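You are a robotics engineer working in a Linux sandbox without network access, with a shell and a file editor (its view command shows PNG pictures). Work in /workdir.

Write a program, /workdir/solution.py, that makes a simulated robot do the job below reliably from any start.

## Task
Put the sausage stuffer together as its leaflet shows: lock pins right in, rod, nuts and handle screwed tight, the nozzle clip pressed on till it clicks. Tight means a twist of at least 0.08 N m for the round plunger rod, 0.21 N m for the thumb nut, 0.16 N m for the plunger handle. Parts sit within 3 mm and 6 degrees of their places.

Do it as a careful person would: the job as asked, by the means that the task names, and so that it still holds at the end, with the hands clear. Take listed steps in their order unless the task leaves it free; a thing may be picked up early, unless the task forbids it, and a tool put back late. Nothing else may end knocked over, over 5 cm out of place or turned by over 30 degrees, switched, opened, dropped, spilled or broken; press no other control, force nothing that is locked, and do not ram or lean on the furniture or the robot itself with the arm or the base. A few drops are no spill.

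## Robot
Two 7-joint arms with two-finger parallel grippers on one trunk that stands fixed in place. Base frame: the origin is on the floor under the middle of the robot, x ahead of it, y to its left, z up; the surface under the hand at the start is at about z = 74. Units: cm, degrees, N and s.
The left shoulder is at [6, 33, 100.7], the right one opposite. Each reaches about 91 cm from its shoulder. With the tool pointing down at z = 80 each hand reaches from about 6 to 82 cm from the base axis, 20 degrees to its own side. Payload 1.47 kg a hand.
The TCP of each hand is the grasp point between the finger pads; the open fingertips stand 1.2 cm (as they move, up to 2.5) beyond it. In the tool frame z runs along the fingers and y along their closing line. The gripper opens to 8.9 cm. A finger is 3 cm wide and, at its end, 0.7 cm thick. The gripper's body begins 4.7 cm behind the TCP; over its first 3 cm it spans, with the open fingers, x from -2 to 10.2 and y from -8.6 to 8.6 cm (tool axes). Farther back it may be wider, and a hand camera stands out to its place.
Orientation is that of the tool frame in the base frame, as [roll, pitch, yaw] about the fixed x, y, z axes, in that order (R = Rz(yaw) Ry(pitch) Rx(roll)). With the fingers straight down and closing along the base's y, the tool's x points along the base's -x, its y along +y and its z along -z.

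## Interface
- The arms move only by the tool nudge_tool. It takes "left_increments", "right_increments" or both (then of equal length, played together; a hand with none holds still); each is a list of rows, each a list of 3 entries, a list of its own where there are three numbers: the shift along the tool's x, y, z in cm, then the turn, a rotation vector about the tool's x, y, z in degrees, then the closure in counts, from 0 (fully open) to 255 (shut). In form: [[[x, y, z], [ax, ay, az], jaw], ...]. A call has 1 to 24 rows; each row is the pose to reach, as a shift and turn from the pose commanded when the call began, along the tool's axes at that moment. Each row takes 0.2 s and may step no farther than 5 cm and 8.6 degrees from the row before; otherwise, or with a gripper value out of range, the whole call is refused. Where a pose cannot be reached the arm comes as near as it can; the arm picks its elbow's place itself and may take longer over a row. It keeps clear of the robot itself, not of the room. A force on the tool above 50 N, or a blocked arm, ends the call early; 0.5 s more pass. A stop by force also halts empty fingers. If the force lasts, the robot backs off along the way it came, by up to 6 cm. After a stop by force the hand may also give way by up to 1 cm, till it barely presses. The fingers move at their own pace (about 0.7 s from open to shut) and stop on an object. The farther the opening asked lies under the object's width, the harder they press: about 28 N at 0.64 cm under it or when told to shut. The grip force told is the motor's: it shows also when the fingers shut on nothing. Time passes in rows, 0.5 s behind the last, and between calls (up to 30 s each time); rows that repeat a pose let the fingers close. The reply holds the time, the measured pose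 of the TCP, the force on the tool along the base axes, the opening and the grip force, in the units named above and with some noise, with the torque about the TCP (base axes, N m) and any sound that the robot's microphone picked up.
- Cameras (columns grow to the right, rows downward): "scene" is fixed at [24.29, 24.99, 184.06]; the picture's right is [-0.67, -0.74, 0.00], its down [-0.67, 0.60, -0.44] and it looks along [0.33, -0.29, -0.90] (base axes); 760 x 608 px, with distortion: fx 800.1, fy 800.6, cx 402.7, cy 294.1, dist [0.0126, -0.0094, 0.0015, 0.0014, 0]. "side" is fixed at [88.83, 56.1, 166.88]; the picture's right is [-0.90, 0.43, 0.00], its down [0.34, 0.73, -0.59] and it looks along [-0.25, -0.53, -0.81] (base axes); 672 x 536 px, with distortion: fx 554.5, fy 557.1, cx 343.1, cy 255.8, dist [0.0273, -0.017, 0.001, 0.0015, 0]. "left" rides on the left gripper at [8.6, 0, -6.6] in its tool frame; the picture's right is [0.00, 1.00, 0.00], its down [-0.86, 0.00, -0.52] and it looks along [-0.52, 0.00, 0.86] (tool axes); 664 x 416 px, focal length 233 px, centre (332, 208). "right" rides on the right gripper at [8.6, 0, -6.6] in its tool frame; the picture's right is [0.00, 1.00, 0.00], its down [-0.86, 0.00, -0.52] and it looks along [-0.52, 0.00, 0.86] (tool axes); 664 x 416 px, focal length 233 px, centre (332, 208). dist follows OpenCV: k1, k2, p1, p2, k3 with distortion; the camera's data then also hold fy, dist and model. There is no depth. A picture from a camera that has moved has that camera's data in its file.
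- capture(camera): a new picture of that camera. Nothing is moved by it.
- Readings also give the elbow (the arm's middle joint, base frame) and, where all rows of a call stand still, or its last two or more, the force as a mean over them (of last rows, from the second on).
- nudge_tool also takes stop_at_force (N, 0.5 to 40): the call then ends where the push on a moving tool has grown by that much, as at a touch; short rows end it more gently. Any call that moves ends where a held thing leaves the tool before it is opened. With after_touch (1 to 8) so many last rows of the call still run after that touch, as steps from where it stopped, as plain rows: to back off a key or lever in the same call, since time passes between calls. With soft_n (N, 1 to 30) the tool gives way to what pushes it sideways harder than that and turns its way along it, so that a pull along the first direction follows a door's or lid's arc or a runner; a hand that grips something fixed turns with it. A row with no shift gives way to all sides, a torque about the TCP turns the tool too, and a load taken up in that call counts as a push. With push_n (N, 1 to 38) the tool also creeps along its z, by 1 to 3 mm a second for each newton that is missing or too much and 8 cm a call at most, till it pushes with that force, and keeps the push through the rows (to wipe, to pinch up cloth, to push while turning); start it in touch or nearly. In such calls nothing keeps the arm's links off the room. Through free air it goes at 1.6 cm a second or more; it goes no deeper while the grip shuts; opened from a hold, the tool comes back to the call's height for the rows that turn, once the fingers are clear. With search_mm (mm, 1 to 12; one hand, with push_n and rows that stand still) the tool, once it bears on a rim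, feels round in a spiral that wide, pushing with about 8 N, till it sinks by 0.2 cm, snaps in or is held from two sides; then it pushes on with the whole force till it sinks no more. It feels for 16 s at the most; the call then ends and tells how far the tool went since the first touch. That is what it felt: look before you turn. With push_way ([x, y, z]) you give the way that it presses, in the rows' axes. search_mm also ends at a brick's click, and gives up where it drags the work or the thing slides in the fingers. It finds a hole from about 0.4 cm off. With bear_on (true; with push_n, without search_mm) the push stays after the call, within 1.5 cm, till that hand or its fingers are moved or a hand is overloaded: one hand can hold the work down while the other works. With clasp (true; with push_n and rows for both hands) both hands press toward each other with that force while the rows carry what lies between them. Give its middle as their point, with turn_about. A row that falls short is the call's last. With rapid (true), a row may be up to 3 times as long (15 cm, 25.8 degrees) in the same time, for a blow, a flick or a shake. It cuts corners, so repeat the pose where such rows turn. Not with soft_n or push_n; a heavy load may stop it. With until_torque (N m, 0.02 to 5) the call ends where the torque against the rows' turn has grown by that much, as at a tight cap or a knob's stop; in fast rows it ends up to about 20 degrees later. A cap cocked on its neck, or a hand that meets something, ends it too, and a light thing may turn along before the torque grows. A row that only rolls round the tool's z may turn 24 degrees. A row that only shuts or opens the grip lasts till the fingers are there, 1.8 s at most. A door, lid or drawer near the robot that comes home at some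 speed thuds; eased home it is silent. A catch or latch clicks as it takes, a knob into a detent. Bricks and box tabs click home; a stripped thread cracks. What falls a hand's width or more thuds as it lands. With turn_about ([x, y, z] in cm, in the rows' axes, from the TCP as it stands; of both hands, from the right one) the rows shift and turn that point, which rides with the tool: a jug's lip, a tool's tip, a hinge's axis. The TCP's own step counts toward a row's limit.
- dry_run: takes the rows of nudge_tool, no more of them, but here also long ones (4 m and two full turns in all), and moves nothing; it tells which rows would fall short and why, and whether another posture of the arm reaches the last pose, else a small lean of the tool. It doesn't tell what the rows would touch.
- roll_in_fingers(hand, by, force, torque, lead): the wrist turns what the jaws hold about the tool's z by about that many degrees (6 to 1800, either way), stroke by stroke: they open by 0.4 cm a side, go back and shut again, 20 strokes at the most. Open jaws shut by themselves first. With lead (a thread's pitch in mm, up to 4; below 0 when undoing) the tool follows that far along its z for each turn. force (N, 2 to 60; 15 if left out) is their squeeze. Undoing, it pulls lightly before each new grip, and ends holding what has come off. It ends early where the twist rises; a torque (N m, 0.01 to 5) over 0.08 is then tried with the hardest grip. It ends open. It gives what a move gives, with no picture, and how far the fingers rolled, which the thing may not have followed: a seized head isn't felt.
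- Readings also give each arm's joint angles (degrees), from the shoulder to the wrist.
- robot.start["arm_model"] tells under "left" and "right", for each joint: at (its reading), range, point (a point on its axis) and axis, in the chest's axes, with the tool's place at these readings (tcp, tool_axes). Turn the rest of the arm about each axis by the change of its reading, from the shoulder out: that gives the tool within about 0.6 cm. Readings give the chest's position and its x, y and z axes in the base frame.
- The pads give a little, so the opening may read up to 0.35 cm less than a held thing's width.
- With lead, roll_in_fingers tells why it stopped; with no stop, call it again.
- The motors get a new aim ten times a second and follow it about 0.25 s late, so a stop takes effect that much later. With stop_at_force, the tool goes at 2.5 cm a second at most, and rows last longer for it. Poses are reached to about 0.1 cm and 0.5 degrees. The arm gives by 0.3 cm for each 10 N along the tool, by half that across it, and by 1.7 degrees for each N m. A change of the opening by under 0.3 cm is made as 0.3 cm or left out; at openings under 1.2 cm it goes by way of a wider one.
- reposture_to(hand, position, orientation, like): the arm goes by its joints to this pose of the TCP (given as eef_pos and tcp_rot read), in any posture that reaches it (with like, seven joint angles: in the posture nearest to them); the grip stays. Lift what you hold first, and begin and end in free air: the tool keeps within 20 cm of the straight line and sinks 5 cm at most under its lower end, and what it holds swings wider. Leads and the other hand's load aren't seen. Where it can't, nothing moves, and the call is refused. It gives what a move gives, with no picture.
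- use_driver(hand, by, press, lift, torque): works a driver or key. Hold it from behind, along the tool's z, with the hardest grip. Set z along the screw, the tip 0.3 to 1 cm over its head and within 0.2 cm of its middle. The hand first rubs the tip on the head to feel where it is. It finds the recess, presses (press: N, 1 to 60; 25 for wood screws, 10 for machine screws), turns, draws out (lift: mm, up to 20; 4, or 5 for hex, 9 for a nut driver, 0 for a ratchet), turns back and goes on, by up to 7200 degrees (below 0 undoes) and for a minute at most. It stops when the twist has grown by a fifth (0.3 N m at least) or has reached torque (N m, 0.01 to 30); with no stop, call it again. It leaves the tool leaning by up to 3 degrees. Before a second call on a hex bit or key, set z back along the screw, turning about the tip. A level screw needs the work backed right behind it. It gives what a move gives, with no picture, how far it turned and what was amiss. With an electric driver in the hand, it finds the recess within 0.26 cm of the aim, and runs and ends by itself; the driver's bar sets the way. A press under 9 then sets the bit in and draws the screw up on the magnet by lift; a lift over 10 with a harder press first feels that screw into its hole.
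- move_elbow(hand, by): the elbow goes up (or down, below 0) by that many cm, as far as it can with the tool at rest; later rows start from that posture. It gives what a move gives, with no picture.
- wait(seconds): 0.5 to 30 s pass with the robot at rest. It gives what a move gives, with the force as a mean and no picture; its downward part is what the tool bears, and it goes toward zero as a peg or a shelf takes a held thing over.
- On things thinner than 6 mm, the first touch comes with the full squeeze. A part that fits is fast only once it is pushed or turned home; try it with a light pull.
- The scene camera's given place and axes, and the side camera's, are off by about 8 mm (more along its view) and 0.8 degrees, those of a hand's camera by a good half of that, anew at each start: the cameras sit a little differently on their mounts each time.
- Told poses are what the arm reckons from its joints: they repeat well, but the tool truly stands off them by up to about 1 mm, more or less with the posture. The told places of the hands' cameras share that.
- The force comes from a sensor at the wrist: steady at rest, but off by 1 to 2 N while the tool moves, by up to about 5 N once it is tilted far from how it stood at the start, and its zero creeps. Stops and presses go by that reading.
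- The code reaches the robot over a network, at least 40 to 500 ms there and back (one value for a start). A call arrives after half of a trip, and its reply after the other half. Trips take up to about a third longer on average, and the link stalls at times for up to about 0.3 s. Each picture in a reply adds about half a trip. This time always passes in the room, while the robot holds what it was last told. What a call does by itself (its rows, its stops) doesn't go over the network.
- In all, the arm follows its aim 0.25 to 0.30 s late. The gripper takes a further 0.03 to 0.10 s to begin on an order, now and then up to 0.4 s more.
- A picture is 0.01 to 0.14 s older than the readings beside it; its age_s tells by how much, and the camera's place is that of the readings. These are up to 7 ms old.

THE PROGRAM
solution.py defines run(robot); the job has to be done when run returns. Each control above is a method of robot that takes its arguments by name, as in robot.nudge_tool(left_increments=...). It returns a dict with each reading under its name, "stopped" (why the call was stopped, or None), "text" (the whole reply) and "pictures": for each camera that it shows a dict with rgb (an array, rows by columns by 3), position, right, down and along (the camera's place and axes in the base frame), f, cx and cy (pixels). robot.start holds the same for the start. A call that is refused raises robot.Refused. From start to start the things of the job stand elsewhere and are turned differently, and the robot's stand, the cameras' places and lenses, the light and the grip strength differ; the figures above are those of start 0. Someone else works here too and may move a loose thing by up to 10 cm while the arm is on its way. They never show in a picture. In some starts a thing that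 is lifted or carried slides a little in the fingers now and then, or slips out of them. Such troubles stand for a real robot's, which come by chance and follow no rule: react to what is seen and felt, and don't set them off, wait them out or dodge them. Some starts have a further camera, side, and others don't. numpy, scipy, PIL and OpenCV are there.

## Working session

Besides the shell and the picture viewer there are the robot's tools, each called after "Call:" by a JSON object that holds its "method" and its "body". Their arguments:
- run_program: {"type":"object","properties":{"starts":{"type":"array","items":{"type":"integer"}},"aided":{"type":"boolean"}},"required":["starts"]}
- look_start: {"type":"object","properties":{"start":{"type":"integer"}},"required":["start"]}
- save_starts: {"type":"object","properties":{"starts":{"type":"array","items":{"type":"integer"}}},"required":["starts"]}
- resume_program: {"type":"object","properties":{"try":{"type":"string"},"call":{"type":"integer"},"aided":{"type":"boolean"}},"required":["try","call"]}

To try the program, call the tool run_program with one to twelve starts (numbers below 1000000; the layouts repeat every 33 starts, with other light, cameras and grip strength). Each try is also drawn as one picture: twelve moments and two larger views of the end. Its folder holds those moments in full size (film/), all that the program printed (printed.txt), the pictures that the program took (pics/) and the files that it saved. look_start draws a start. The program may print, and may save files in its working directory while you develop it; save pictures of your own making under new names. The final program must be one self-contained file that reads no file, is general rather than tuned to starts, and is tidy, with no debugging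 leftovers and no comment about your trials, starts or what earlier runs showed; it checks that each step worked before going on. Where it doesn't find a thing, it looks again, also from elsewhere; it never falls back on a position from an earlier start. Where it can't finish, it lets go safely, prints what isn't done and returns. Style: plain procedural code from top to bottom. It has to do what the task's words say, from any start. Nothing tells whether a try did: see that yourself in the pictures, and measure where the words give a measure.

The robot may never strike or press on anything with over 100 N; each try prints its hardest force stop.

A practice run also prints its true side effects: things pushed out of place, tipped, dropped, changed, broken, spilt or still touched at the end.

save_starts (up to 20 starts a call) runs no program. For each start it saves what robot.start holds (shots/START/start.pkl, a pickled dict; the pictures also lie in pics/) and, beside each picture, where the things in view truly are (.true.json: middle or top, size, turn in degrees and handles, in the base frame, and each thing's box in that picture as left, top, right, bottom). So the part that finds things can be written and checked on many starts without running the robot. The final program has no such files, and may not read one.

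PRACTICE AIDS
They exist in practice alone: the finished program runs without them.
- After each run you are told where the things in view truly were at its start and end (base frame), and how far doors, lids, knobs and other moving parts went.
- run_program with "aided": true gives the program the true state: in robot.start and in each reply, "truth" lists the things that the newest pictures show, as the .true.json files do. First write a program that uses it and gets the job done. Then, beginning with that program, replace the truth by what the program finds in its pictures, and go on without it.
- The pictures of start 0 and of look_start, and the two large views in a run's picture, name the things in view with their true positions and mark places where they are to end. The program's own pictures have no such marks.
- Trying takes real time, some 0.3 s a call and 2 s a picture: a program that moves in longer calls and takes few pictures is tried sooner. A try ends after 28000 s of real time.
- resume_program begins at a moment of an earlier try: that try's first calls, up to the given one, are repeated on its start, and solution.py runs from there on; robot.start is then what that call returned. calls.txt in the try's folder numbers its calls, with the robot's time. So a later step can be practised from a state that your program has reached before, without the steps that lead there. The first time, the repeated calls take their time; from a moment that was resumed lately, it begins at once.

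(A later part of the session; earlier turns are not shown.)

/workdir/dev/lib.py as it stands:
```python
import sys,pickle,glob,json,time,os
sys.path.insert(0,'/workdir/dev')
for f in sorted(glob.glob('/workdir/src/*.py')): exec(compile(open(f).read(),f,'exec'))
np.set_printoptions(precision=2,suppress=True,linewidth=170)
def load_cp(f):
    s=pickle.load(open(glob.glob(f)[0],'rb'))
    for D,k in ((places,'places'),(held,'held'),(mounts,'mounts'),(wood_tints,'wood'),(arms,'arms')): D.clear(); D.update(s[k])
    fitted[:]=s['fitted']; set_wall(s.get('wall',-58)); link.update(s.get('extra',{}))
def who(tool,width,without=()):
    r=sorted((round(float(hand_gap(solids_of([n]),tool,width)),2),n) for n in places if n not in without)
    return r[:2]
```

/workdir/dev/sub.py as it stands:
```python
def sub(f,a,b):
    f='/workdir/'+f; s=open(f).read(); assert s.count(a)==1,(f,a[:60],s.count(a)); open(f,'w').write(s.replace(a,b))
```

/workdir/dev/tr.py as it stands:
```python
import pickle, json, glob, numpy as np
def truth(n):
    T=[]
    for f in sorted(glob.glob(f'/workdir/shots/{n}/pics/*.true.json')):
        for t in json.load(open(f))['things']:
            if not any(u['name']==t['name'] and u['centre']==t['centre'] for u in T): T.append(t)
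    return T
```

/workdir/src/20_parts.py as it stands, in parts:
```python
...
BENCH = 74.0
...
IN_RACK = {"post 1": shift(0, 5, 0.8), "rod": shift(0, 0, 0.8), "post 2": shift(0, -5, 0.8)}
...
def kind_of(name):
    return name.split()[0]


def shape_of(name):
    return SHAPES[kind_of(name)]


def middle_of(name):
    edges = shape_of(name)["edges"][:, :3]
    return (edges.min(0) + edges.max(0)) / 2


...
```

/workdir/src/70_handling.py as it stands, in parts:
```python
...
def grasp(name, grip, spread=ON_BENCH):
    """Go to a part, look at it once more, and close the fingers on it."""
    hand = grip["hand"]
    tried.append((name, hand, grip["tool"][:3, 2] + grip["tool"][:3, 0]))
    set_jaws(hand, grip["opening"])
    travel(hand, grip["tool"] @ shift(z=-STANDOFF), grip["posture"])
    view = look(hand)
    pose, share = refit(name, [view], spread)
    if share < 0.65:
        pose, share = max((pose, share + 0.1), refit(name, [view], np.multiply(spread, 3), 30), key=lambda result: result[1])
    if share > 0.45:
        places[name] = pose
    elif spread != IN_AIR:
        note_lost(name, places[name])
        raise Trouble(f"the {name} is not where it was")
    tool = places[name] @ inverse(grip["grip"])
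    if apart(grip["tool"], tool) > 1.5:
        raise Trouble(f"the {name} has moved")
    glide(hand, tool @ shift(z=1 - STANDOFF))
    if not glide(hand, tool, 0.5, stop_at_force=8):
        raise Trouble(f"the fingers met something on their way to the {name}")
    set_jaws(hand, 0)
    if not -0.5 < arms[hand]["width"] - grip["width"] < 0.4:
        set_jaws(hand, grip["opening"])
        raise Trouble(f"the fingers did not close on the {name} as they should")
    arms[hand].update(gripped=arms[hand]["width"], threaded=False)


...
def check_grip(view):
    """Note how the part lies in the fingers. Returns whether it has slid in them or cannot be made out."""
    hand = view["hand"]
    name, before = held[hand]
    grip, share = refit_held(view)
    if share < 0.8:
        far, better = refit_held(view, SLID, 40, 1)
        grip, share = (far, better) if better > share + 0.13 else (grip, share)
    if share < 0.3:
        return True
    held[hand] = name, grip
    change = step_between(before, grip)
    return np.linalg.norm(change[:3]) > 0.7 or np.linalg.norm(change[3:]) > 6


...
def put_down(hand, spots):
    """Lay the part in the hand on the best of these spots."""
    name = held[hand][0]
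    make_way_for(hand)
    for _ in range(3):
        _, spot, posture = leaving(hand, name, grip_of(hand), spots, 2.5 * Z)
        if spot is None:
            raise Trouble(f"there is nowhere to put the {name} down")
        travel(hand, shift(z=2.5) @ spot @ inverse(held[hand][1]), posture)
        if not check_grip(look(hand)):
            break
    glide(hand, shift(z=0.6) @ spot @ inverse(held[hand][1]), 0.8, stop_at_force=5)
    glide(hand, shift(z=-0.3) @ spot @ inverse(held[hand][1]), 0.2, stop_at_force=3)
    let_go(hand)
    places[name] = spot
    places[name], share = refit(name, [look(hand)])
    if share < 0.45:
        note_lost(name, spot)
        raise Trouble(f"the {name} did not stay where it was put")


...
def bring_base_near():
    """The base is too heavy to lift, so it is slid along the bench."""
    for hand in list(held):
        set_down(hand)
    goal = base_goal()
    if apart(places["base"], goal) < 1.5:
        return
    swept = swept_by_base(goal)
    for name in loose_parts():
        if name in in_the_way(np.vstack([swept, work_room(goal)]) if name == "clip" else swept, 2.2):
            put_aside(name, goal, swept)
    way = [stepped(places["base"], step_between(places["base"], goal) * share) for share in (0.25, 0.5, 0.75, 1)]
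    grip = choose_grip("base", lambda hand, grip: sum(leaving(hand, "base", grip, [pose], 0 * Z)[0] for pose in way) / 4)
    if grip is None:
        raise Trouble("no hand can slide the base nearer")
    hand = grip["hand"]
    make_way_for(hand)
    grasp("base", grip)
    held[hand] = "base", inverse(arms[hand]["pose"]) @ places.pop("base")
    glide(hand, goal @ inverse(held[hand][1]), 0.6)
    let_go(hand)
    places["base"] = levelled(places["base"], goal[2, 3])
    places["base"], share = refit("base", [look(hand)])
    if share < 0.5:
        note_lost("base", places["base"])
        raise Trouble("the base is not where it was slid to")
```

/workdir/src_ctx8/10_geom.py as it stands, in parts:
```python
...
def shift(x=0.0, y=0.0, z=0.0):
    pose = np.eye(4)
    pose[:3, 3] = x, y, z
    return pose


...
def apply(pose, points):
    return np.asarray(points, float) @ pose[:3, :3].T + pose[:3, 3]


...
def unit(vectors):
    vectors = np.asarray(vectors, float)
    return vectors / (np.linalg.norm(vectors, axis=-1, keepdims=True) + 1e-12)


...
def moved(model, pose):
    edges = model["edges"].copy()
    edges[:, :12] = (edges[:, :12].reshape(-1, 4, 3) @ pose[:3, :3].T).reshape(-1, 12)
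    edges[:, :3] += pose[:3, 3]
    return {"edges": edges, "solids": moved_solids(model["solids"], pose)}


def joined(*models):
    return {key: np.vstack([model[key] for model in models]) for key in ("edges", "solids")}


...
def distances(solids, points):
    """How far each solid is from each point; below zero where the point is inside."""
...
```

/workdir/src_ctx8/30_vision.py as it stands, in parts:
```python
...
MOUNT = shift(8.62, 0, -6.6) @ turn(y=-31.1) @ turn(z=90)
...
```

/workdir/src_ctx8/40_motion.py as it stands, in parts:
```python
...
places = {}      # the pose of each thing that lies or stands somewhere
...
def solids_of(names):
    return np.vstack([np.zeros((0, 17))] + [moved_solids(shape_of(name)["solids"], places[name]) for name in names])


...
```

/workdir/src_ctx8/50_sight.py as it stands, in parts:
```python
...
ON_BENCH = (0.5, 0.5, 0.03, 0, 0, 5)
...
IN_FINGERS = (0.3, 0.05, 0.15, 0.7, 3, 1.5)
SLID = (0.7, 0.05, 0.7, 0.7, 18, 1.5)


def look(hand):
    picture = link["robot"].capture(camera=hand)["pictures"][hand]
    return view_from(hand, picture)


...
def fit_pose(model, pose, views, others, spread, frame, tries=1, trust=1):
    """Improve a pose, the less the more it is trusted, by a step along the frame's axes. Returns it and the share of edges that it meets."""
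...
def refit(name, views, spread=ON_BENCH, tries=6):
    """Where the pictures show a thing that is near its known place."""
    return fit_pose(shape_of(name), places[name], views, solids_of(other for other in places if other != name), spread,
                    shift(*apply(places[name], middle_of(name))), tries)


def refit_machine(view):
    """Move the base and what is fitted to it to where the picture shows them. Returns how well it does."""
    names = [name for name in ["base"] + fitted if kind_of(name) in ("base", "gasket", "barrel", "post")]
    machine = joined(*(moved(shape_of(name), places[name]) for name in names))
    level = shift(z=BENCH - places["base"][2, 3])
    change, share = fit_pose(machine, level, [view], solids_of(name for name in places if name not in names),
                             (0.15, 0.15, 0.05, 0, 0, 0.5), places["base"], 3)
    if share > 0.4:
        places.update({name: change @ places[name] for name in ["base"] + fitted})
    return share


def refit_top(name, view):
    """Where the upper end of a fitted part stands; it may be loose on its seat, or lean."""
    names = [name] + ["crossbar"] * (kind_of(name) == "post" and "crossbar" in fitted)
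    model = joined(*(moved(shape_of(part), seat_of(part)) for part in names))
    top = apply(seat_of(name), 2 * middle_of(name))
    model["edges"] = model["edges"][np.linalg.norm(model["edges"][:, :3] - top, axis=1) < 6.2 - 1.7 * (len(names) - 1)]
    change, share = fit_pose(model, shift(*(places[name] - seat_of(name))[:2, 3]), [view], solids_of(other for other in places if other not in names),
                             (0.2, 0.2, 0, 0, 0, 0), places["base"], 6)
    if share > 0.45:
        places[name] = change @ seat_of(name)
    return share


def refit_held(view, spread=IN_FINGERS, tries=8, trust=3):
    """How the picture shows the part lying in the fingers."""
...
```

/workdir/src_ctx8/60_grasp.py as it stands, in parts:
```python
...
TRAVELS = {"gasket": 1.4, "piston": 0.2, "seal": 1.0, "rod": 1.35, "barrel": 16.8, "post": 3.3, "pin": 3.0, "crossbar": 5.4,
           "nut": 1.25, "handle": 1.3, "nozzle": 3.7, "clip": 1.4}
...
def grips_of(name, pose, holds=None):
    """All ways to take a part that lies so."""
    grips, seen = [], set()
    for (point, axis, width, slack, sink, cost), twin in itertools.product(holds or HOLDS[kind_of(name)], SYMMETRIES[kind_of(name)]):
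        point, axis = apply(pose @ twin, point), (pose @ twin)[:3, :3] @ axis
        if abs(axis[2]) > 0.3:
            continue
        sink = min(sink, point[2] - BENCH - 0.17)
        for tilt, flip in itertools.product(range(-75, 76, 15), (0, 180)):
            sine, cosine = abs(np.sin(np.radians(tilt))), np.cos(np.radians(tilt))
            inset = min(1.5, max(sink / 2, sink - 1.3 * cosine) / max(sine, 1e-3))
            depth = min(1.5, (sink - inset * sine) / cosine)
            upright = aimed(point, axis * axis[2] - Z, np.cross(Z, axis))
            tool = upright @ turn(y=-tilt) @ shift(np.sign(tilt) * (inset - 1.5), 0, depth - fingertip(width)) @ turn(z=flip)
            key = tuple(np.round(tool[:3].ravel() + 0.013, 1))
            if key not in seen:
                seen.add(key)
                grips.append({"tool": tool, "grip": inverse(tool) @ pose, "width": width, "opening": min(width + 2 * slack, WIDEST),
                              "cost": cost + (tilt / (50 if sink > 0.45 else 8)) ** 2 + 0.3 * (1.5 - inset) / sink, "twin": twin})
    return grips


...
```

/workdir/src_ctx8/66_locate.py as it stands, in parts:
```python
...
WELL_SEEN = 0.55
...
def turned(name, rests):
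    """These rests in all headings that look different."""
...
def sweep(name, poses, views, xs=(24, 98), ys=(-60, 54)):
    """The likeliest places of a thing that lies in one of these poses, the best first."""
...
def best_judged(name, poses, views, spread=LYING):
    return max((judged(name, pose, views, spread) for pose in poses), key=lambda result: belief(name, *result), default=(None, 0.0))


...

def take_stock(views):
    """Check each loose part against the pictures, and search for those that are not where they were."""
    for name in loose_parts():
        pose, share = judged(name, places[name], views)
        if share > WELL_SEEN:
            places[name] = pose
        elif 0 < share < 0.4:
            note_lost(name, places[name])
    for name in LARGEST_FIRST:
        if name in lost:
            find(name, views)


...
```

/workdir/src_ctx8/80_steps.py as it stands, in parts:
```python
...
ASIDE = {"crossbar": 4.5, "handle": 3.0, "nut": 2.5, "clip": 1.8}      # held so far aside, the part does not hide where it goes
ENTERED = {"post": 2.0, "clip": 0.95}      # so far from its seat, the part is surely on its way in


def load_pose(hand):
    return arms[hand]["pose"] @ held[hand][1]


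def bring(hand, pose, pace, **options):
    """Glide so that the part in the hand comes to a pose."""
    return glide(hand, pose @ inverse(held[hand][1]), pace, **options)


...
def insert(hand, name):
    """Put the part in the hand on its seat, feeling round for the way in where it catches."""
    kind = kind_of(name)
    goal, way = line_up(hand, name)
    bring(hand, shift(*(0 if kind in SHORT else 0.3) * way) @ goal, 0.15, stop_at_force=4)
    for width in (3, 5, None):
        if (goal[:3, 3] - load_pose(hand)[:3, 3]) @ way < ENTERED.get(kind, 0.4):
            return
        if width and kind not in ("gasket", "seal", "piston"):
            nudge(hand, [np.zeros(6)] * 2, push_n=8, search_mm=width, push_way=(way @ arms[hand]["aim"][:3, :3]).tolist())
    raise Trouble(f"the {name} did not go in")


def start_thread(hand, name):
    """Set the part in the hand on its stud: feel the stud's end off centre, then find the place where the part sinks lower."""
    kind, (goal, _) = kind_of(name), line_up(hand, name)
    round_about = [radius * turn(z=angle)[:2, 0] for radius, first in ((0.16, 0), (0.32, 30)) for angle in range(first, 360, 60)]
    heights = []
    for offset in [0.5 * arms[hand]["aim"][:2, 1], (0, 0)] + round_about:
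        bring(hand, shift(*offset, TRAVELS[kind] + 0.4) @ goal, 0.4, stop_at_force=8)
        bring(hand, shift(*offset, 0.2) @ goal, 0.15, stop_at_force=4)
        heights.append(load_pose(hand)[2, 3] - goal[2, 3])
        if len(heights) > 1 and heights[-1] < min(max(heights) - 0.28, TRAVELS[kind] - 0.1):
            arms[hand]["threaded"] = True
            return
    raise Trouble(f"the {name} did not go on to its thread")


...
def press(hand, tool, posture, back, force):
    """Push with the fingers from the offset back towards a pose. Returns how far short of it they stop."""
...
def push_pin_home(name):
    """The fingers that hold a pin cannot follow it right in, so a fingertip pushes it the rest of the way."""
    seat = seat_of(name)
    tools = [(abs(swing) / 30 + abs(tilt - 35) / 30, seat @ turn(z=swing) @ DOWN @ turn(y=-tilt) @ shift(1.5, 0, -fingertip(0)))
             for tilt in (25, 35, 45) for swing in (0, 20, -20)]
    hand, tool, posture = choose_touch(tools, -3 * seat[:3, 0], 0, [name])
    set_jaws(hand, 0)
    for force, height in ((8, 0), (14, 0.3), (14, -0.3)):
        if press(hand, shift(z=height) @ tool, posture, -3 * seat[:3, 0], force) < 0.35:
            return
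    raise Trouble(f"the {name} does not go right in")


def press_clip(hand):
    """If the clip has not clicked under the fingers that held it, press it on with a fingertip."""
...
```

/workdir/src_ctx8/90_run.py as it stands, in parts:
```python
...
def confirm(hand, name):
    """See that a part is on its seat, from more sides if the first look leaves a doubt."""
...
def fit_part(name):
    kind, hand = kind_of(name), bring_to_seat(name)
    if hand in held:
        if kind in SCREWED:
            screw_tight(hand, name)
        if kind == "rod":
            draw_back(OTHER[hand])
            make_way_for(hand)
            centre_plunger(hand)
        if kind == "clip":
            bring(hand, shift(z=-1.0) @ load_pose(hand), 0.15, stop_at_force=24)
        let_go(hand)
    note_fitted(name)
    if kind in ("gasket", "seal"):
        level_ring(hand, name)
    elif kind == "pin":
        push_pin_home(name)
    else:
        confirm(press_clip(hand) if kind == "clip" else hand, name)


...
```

```bash
cd /workdir && cat > tmp/e.py <<'EOF'
exec(open('dev/sub.py').read())
sub('src/50_sight.py','''SLID = (0.7, 0.05, 0.7, 0.7, 18, 1.5)
''','''SLID = (0.7, 0.02, 0.7, 0.2, 1, 0.3)
SWUNG = (0.7, 0.05, 0.7, 0.7, 18, 1.5)
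''')
s=open('src/50_sight.py').read()
a=s.index('def refit_machine'); b=s.index('def refit_top')
s=s[:a]+'''def refit_group(names, view, spread, riders=()):
    """Move a thing and those that are set into it to where the picture shows them. Returns how well it does."""
    group = joined(*(moved(shape_of(name), places[name]) for name in names))
    level = shift(z=BENCH - places[names[0]][2, 3])
    change, share = fit_pose(group, level, [view], solids_of(name for name in places if name not in names), spread, places[names[0]], 3)
    if share > 0.4:
        places.update({name: change @ places[name] for name in {*names, *riders}})
    return share


def refit_machine(view):
    plain = [name for name in fitted if kind_of(name) in ("gasket", "barrel", "post")]
    return refit_group(["base"] + plain, view, (0.15, 0.15, 0.05, 0, 0, 0.5), fitted)


'''+s[b:]
open('src/50_sight.py','w').write(s)
sub('src/66_locate.py','''def take_stock(views):''','''def look_again(name, view, spread=ON_BENCH):
    """Where a close picture shows a part, which may have been moved, and how well. The rack is fitted as a whole, as its parts hide each other."""
    racked = [part for part in IN_RACK if {part, "rack"} <= set(places) and distances(solids_of(["rack"]), [apply(places[part], Z)]).min() < 0]
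    if name in racked and refit_group(["rack"] + racked, view, (0.3, 0.3, 0.05, 0, 0, 1.5)) > 0.45:
        return refit(name, [view], (0.08, 0.08, 0.02, 0, 0, 3))[0], 1.0
    pose, share = refit(name, [view], spread)
    if share < 0.72 and spread == ON_BENCH:
        x, y, _ = apply(places[name], middle_of(name))
        nearby = sweep(name, turned(name, [shift(-x, -y) @ places[name]]), [view], (x - 12, x + 13), (y - 12, y + 13))
        other, better = best_judged(name, nearby, [view])
        if better > max(share + 0.15, WELL_SEEN):
            return other, better
    return pose, share


def take_stock(views):''')
sub('src/70_handling.py','''    view = look(hand)
    pose, share = refit(name, [view], spread)
    if share < 0.65:
        pose, share = max((pose, share + 0.1), refit(name, [view], np.multiply(spread, 3), 30), key=lambda result: result[1])
    if share > 0.45:''','''    pose, share = look_again(name, look(hand), spread)
    if share > 0.35:''')
sub('src/70_handling.py','''        far, better = refit_held(view, SLID, 40, 1)
        grip, share = (far, better) if better > share + 0.13 else (grip, share)
''','''        far, better = refit_held(view, SWUNG if share < 0.4 else SLID, 30, 1)
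        across = np.linalg.norm(np.cross((far - grip)[:3, 3], unit(MOUNT[:3, 3])))
        if better > share + (0.13 if across > 0.3 else 0.25):
            grip, share = far, better
''')
sub('src/70_handling.py','''    places[name], share = refit(name, [look(hand)])
    if share < 0.45:''','''    places[name], share = look_again(name, look(hand))
    if share < 0.4:''')
sub('src/70_handling.py','''refit("base", [look(hand)])''','''look_again("base", look(hand))''')
sub('src/80_steps.py','''ENTERED = {"post": 2.0, "clip": 0.95}      # so far from its seat, the part is surely on its way in
''','''ENTERED = {"post": 2.0, "clip": 0.95}      # so far from its seat, the part is surely on its way in
LEAD_IN = {"rod": 0.55, "nut": 0.47, "handle": 0.72}      # so far it sinks over its stud till the thread bears
''')
sub('src/80_steps.py','''heights[-1] < min(max(heights) - 0.28, TRAVELS[kind] - 0.1):''','''abs(max(heights) - heights[-1] - LEAD_IN[kind]) < 0.22 and heights[-1] < TRAVELS[kind] - 0.1:''')
sub('src/80_steps.py','''        if (goal[:3, 3] - load_pose(hand)[:3, 3]) @ way < ENTERED.get(kind, 0.4):
            return
''','''        offset = (goal - load_pose(hand))[:3, 3]
        if np.linalg.norm(np.cross(offset, way)) > 0.9:
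            break
        if offset @ way < ENTERED.get(kind, 0.4):
            if kind == "pin" and offset @ way > -0.4:
                bring(hand, shift(*(offset @ way + 0.8) * way) @ load_pose(hand), 0.15, stop_at_force=4)
            return
''')
sub('src/80_steps.py','''        if press(hand, shift(z=height) @ tool, posture, -3 * seat[:3, 0], force) < 0.35:
            return
''','''        if press(hand, shift(z=height) @ tool, posture, -3 * seat[:3, 0], force) < 0.35:
            return hand
''')
sub('src/80_steps.py','''    """The fingers that hold a pin cannot follow it right in, so a fingertip pushes it the rest of the way."""''',
'''    """The fingers that hold a pin cannot follow it right in, so a fingertip pushes it the rest of the way. Returns that hand."""''')
sub('src/90_run.py','''    elif kind == "pin":
        push_pin_home(name)
    else:
        confirm(press_clip(hand) if kind == "clip" else hand, name)''','''    else:
        confirm(push_pin_home(name) if kind == "pin" else press_clip(hand) if kind == "clip" else hand, name)''')
sub('src/60_grasp.py','''        sink = min(sink, point[2] - BENCH - 0.17)
''','''        easy_tilt, sink = 50 if sink > 0.45 else 8, min(sink, point[2] - BENCH - 0.17)
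''')
sub('src/60_grasp.py','''(tilt / (50 if sink > 0.45 else 8)) ** 2''','''(tilt / easy_tilt) ** 2''')
EOF
python3 tmp/e.py; grep -n "judged nozzle\|find nozzle\|judged leaflet" runs/041_start13/log.txt | head; grep -h "judged leaflet" runs/041_*/log.txt | awk '{printf "%s,%s,%s ", $6,$7,$NF} NR%2==0{print ""}'; grep -n "refit\|check_grip\|look\b" dev/fake.py
```

```text
25:[21 43s] judged leaflet 1 79.00 59.27 74.05 | -0.0 -0.0 -0.5 0.86
26:[21 43s] judged leaflet 2 79.91 9.39 73.96 | 0.0 -0.0 0.0 0.74
32:[21 43s] judged nozzle 66.67 43.85 76.84 | -0.0 -0.0 3.4 0.68
33:[21 43s] judged nozzle 98.94 33.67 75.83 | 0.0 -6.0 -6.1 1.00
34:[21 43s] find nozzle 98.94 33.67 75.83 | 0.0 -6.0 -6.1 cpu 19
875:[465 1048s] judged nozzle 66.56 43.74 76.90 | -0.0 -0.0 3.4 0.69
876:[465 1048s] judged nozzle 67.31 44.12 75.84 | -0.0 -6.0 1.7 0.38
877:[465 1048s] judged nozzle 66.52 43.66 77.02 | -0.3 -0.6 3.0 0.70
878:[465 1048s] find nozzle 66.56 43.74 76.90 | -0.0 -0.0 3.4 cpu 34
78.74,59.13,0.81 80.25,1.99,0.72 
78.73,59.16,0.81 79.96,7.66,0.79 
78.77,59.19,0.87 78.82,4.75,0.77 
78.78,59.24,0.87 79.84,3.66,0.79 
79.00,59.27,0.86 79.91,9.39,0.74 
78.63,59.17,0.87 79.06,9.49,0.75 
78.87,49.16,0.84 80.20,-6.21,0.66 
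78.87,54.08,0.87 80.46,-0.10,0.67 
78.64,59.45,0.83 80.33,-0.07,0.66 
78.77,54.09,0.83 80.61,0.67,0.71 
78.58,59.39,0.77 80.09,3.78,0.69 
80.75,8.45,0.88 78.73,59.19,0.79 
45:def look(hand): return {'hand':hand,'tool':arms[hand]['pose'],'width':arms[hand]['width']}
46:def refit(name,*a,**k): return places[name],0.9
47:def refit_machine(v): return 0.9
48:def refit_top(n,v): return 0.9
49:def refit_held(v,*a,**k): return held[v['hand']][1],0.9
```

```bash
cd /workdir && ls && wc -l src/* && ls dev && cat dev/build.py
```

```text
dev
pics
runs
shots
solution.py
src
src_ctx7
src_ctx8
start0
tmp
    17 src/00_head.py
   227 src/10_geom.py
   116 src/20_parts.py
   153 src/25_arm.py
   152 src/30_vision.py
   275 src/40_motion.py
   120 src/50_sight.py
   231 src/60_grasp.py
    54 src/65_survey.py
   215 src/66_locate.py
   312 src/70_handling.py
   314 src/80_steps.py
   131 src/90_run.py
  2317 total
a.py
b.py
build.py
c.py
col.py
common.py
dims.py
e.py
exp1.py
exp2.py
fake.py
hooks.py
k.py
k.sh
l.sh
lib.py
m.py
m.sh
meas.py
meas1.py
meas2.py
models0.py
smoke.py
sub.py
tr.py
truthpose.py
v.py
x0.py
import sys,glob,base64,pickle
# usage: build.py final | build.py dev [exp.py] [checkpoint.pkl]
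src=''.join(open(f).read() for f in sorted(glob.glob('/workdir/src/*.py')))
if sys.argv[1]=='dev':
    src+=open('/workdir/dev/hooks.py').read()+'\n'+open('/workdir/dev/truthpose.py').read()
    for a in sys.argv[2:]:
        if a.endswith('.pkl'):
            raw=open(a,'rb').read(); src+=f"\nimport base64\nSTATE=_pickle.loads(base64.b64decode({base64.b64encode(raw)!r}))\n"; print('resume at call',pickle.loads(raw)['calls'])
        else: src+='\n'+open(a).read()
    src+='''
_run=run
def run(robot):
    t=_time.time()
    try: _run(robot)
    except BaseException: log(_tb.format_exc()); print(_tb.format_exc()[-700:])
    log('END real',round(_time.time()-t),'cpu',round(_time.process_time()))
'''
open('/workdir/solution.py','w').write(src); compile(src,'s','exec'); print(len(src.splitlines()),'lines')
```

```bash
cd /workdir && cat dev/fake.py && cat tmp/f2.py && cat dev/hooks.py 2>/dev/null | head -150
```

```text
# kinematic stand-in: no physics, no pictures
exec(open('/workdir/dev/lib.py').read())
exec(open('/workdir/dev/truthpose.py').read())
from tr import truth
import warnings; warnings.filterwarnings('ignore')
WALL={n:-49.1 for n in range(33)}; WALL.update({n:-54.1 for n in (0,6,17,20,24,32)}); WALL.update({n:-59.1 for n in (3,4,8,18,23)})
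NOTES=[]
def note(*a): NOTES.append(' '.join(str(x) for x in a))
class Fake:
    class Refused(Exception): pass
    def __init__(s,start):
        s.start=start; s.q={h:np.array(start[h+'_joint angles']) for h in HANDS}; s.w={h:8.88 for h in HANDS}; s.target={h:0 for h in HANDS}; s.t=0; s.calls=0
        s.T={h:forward(h,s.q[h])[0][0] for h in HANDS}
    def reply(s):
        r={'stopped':None,'t':s.t}; s.calls+=1
        for h in HANDS:
            r.update({h+'_eef_pos':s.T[h][:3,3],h+'_tcp_rot':Rotation.from_matrix(s.T[h][:3,:3]).as_euler('xyz',degrees=True),h+'_joint angles':s.q[h],h+'_grip_width':s.w[h],h+'_grip_force':0,h+'_wrist_force':[0,0,0],h+'_torque':[0,0,0]})
        return r
    def ik(s,h,T,q):
        q=q.copy()
        for _ in range(12):
            Ts=forward(h,np.vstack([q,q+1e-3*np.eye(7)]))[0]; e=step_between(Ts[0],T)
            if abs(e).max()<0.01: break
            J=np.array([step_between(Ts[0],x) for x in Ts[1:]]).T/1e-3
            q=np.clip(q+np.clip(J.T@np.linalg.solve(J@J.T+1e-4*np.eye(6),e),-8,8),LOWEST,HIGHEST)
        return q,abs(step_between(forward(h,q)[0][0],T)).max()
    def nudge_tool(s,**k):
        for h in HANDS:
            rows=k.get(h+'_increments')
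            if not rows: continue
            T0=s.T[h]; worst=0
            for i,(a,b,j) in enumerate(rows):
                if i%4==3 or i==len(rows)-1:
                    T=stepped(T0,np.r_[a,b]); s.q[h],miss=s.ik(h,T,s.q[h]); worst=max(worst,miss); s.T[h]=T
            s.t+=0.2*len(rows)+0.8
            if worst>0.15: note('SHORT',link.get('now'),h,round(worst,2),s.q[h].round())
            if wall_room(h,s.q[h])[0]<1.0 and np.any(a): note('WALL',link.get('now'),wall_room(h,s.q[h]).round(1))
            s.w[h]=max(WIDEST*(1-j/255),s.target[h] if j==255 else 0)
        return s.reply()
    def reposture_to(s,hand,position,orientation,like):
        T=shift(*position); T[:3,:3]=Rotation.from_euler('xyz',orientation,degrees=True).as_matrix()
        s.t+=1.5+abs(np.array(like)-s.q[hand]).max()/40; s.q[hand]=s.ik(hand,T,np.array(like))[0]; s.T[hand]=T
        return s.reply()
    def wait(s,seconds): s.t+=seconds; return s.reply()
def look(hand): return {'hand':hand,'tool':arms[hand]['pose'],'width':arms[hand]['width']}
def refit(name,*a,**k): return places[name],0.9
def refit_machine(v): return 0.9
def refit_top(n,v): return 0.9
def refit_held(v,*a,**k): return held[v['hand']][1],0.9
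_grasp=grasp
def grasp(name,grip,*a,**k):
    link['robot'].target[grip['hand']]=grip['width']; return _grasp(name,grip,*a,**k)
def load_start(n):
    s=pickle.load(open(f'/workdir/shots/{n}/start.pkl','rb'))
    for D in (places,held,lost,arms,link): D.clear()
    fitted.clear(); NOTES.clear(); set_wall(WALL[n%33]); link['robot']=Fake(s); take_readings(link['robot'].reply())
    P=truth_poses(truth(n)); P.update(truth_fixtures(P)); return P
exec(open('/workdir/dev/fake.py').read())
def screw_tight(hand,name):
    solids=np.vstack([obstacles(),arm_solids(OTHER[hand])]); q=arms[hand]['joints']
    g=min(hand_gap(solids,arms[hand]['pose']@turn(z=a),arms[hand]['width']+1.3) for a in range(0,360,15))
    if g<0.3: note('sweep',name,round(g,2))
    if name=='handle': glide(hand,shift(z=2.4)@arms[hand]['aim']); glide(hand,shift(z=-2.4)@arms[hand]['aim'])
def press_clip(hand): return hand
def start_thread(hand,name):
    goal,_=line_up(hand,name); bring(hand,shift(z=0.7)@goal,0.4); arms[hand]['threaded']=True
def close_views(*a): return []
def wrap(fn,f):
    old=globals()[fn]
    def new(*a,**k): f(*a,**k); return old(*a,**k)
    globals()[fn]=new
OUT=[]
wrap('take',lambda n,g: OUT.append(f"{n.replace(' ','')[:6]}:{g['hand'][0]}{g['total']:.0f}"))
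wrap('hand_over',lambda h,p: OUT.append(f">{p['total']:.0f}"))
wrap('put_down',lambda h,s: OUT.append("v"+held[h][0][:3]))
def find_lost(): pass
def dump(tag): pickle.dump({'places':places,'held':held,'mounts':mounts,'wood':{},'arms':arms,'fitted':fitted,'wall':ROOM['wall']},open(f'/workdir/tmp/{tag}.pkl','wb'))
_print=print
def print(*a,**k):
    if 'flush' in k: return _print(*a,**k)
    if not any(o.startswith('!') for o in OUT): dump(f"fail{link['n']}")
    OUT.append('!'+a[0][9:].replace('the ','')[:34]+'!')
def job(n):
    OUT.clear(); places.update(load_start(n)); t=time.process_time(); link['n']=n
    import signal; signal.signal(signal.SIGALRM,lambda *a:(_ for _ in ()).throw(KeyboardInterrupt())); signal.alarm(400)
    try: return job2(n,t)
    except KeyboardInterrupt: return f'{n} TIMEOUT '+' '.join(OUT)
    finally: signal.alarm(0)
def job2(n,t):
    link['now']='base'; keep_trying(bring_base_near); OUT.append('|%d,%d|'%tuple(places['base'][:2,3].round()))
    for name in STEPS:
        link['now']=name
        if not keep_trying(fit_part,name): OUT.append('FAIL '+name); break
    finish()
    return f"{n} cpu{time.process_time()-t:.0f} "+' '.join(o for o in OUT if not (o[:3] in('gas','pis','sea','rod','bar','pos','cro','nut','noz','han') and o[-1] in '012345' and o[-2] in 'lr'))+(' '+str(NOTES) if NOTES else '')
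if __name__=='__main__':
    from multiprocessing import Pool
    with Pool(2) as p:
        for r in p.imap_unordered(job,[int(a) for a in sys.argv[1:]] or range(33)): print(r,flush=True)


# ================= development hooks (never in the final file)
import warnings; warnings.filterwarnings('ignore')
import time as _time, pickle as _pickle, sys as _sys, traceback as _tb, os as _os
np.set_printoptions(precision=2, suppress=True, linewidth=200)
_L = {'f': None, 'calls': 0, 'pics': 0, 't': 0, 'truth': None, 'last': None}
def log(*a):
    if _L['f'] is None: _L['f'] = open('log.txt', 'w', buffering=1)
    _L['f'].write(f"[{_L['calls']} {_L['t']:.0f}s] " + ' '.join(str(x) for x in a) + '\n')
def say(*a): log('##', *a)
def _state(): return {'places': dict(places), 'held': dict(held), 'wall': ROOM.get('wall', -49), 'lost': dict(lost), 'fitted': list(fitted), 'mounts': dict(mounts), 'wood': dict(wood_tints), 'arms': {h: dict(a) for h, a in arms.items()}, 'calls': _L['calls'], 'extra': {k: v for k, v in link.items() if k != 'robot'}}
def checkpoint(tag):
    log('CHECKPOINT', tag); _pickle.dump(_state(), open(f"cp_{tag.replace(' ', '_')}.pkl", 'wb'))
def restore(robot, s):
    link['robot'] = robot; link.update(s.get('extra', {}))
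    places.update(s['places']); held.update(s['held']); set_wall(s.get('wall', -58)); lost.update(s.get('lost', {})); fitted.extend(s['fitted']); mounts.update(s['mounts']); wood_tints.update(s['wood']); arms.update(s['arms']); [a.setdefault('crept',False) for a in arms.values()]; [a.setdefault('gripped',a['width']) for a in arms.values()]; _L['calls'] = s['calls']
def _p(T): return ' '.join(f'{v:.2f}' for v in T[:3, 3]) + ' | ' + ' '.join(f'{v:.1f}' for v in Rotation.from_matrix(T[:3, :3]).as_euler('xyz', degrees=True))
def _v(v, d=2): return ' '.join(f'{x:.{d}f}' for x in v)
_order = order
_T0 = _time.time()
class _Cap(BaseException): pass
def order(control, **kw):
    if _time.time() - _T0 > 3900: raise _Cap()
    try: r = _order(control, **kw)
    except Exception as e:
        _L['calls'] += 1; log('REFUSED', control, e); raise
    _L['calls'] += 1; _L['t'] = r['t']; _L['last'] = r
    hands = [h for h in HANDS if kw.get('hand') == h or h + '_increments' in kw] or [_L.get('hand', 'left')]
    _L['hand'] = hands[0]
    extra = [f'{k}: {r[k]}' for k in r if not k.startswith(('left_', 'right_', 'chest', 'left joints', 'right joints')) and k not in ('t', 'text', 'truth', 'pictures', 'stopped', 'hardest press of base, trunk or arm so far')]
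    opts = {k: v for k, v in kw.items() if not k.endswith('_increments') and k not in ('hand', 'position', 'orientation', 'like')}
    for h in hands:
        a = arms[h]; rows = kw.get(h + '_increments')
        log(control[:5], h[0], (f'{len(rows)}r j{rows[-1][2]}' if rows else ''), opts or '', _p(a['pose']), 'F', _v(a['force'], 1), 'T', _v(a['torque']), 'w', a['width'], a['squeeze'], 'q', _v(a['joints'], 0), 'ey', round(min(99, wall_room(h, a['joints'])[0])),
            ('dq %.0f' % abs(a['joints'] - kw['like']).max() if 'like' in kw else ''), ('STOP ' + r['stopped'].replace('stopped in ', '').replace('the force on the tool changed by as much', 'force')[:110]) if r['stopped'] else '', extra or '')
    return r
_view_from = view_from
def view_from(hand, picture):
    v = _view_from(hand, picture); _L['pics'] += 1; v['id'] = f"v{_L['calls']:04d}"
    cv2.imwrite(f"{v['id']}{hand[0]}.png", picture['rgb'][:, :, ::-1])
    _pickle.dump({'hand': hand, 'tool': v['tool'], 'width': v['width'], 'robot': v['robot'], 'pic': {k: x for k, x in picture.items() if k != 'rgb'}, 'state': _state(), 'truth': _L['truth']}, open(f"{v['id']}{hand[0]}.pkl", 'wb'))
    return v
def look(hand):
    r = link['robot'].capture(camera=hand); _L['calls'] += 1; _L['truth'] = r.get('truth')
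    log('look', hand)
    return view_from(hand, r['pictures'][hand])
def truth_of(*words):
    return [(t['name'], t['centre'], t['yaw'], t['tilt'], t['foot_top_z']) for t in _L['truth'] or [] if any(w in t['name'] for w in words)]
_refit = refit
def refit(name, views, *a, **k):
    pose, share = _refit(name, views, *a, **k)
    log('refit', name, _p(pose), 'moved', _v(apply(pose, middle_of(name)) - apply(places[name], middle_of(name))), f'share {share:.2f}')
    return pose, share
_refit_held = refit_held
def refit_held(view, *a, **k):
    pose, share = _refit_held(view, *a, **k); name, g = held[view['hand']]
    c = shift(z=fingertip(view['width']) - 0.8)
    log('held', name, 'change', _v(step_between(c, pose @ inverse(g) @ c)), f'share {share:.2f}')
    return pose, share
_refit_machine = refit_machine
def refit_machine(view):
    b = places['base']; s = _refit_machine(view); log('machine moved', _v(step_between(b, places['base'])), f'share {s:.2f}'); return s
_calibrate = calibrate
def calibrate(views):
    s = _calibrate(views); log('calibrated', round(s, 2), len(views), *[h + ' ' + _v(step_between(MOUNT, mounts[h])) for h in HANDS], 'base', _p(places['base'])); return s
_choose_grip = choose_grip
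def choose_grip(name, *a, **k):
    t = _time.process_time(); g = _choose_grip(name, *a, **k)
    log('grip', name, None if g is None else (g['hand'], _p(g['tool']), round(g['total'], 2)), f'cpu {_time.process_time() - t:.1f}'); return g
_refit_top = refit_top
def refit_top(name, view):
    b = places[name]; s = _refit_top(name, view); log('top', name, _v(places[name][:2, 3]), 'off seat', _v(places[name][:2, 3] - seat_of(name)[:2, 3]), f'share {s:.2f}'); return s
_line_up = line_up
def line_up(hand, name):
    g, w = _line_up(hand, name); log('lined up', name, 'err', _v(step_between(g, load_pose(hand))), truth_of(kind_of(name))); _L['goal'] = g; return g, w
_insert = insert
def insert(hand, name):
    _insert(hand, name); log('inserted', name, _v(step_between(_L['goal'], load_pose(hand))))
_press = press
def press(*a, **k):
    s = _press(*a, **k); log('pressed, short', round(s, 2)); return s
_find = find
def find(name, views):
    t = _time.process_time(); _find(name, views); log('find', name, _p(places[name]) if name in places else 'NOT FOUND', f'cpu {_time.process_time() - t:.0f}')
_best_judged = best_judged
def best_judged(name, *a, **k):
    pose, share = _best_judged(name, *a, **k); log('judged', name, None if pose is None else _p(pose), f'{share:.2f}'); return pose, share
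_keep_trying = keep_trying
def keep_trying(step, *a):
    tag = a[0] if a else step.__name__
    checkpoint(tag); return _keep_trying(step, *a)
_recover = recover
def recover(*a): log('RECOVER', a, 'held', [v[0] for v in held.values()], 'lost', list(lost)); _recover(*a)
_print = print
def print(*a):
    e = _sys.exc_info()[1]
    if e is not None and not isinstance(e, (Trouble, link['robot'].Refused)): log('BUG', _tb.format_exc()[-900:])
    log('PRINT', *a); _print(f"[{_L['calls']}]", *a)
_note_lost = note_lost
def note_lost(name, pose): log('LOST', name, _p(pose), truth_of(kind_of(name))); _note_lost(name, pose)
_start_thread = start_thread
def start_thread(hand, name):
    _start_thread(hand, name); log('THREAD', name, _v(step_between(_L['goal'], load_pose(hand))))
_tighten = tighten
def tighten(hand, name, place):
    n = _L['calls']; r = _tighten(hand, name, place); log('TIGHT', name, r, _L['calls'] - n); return r
```

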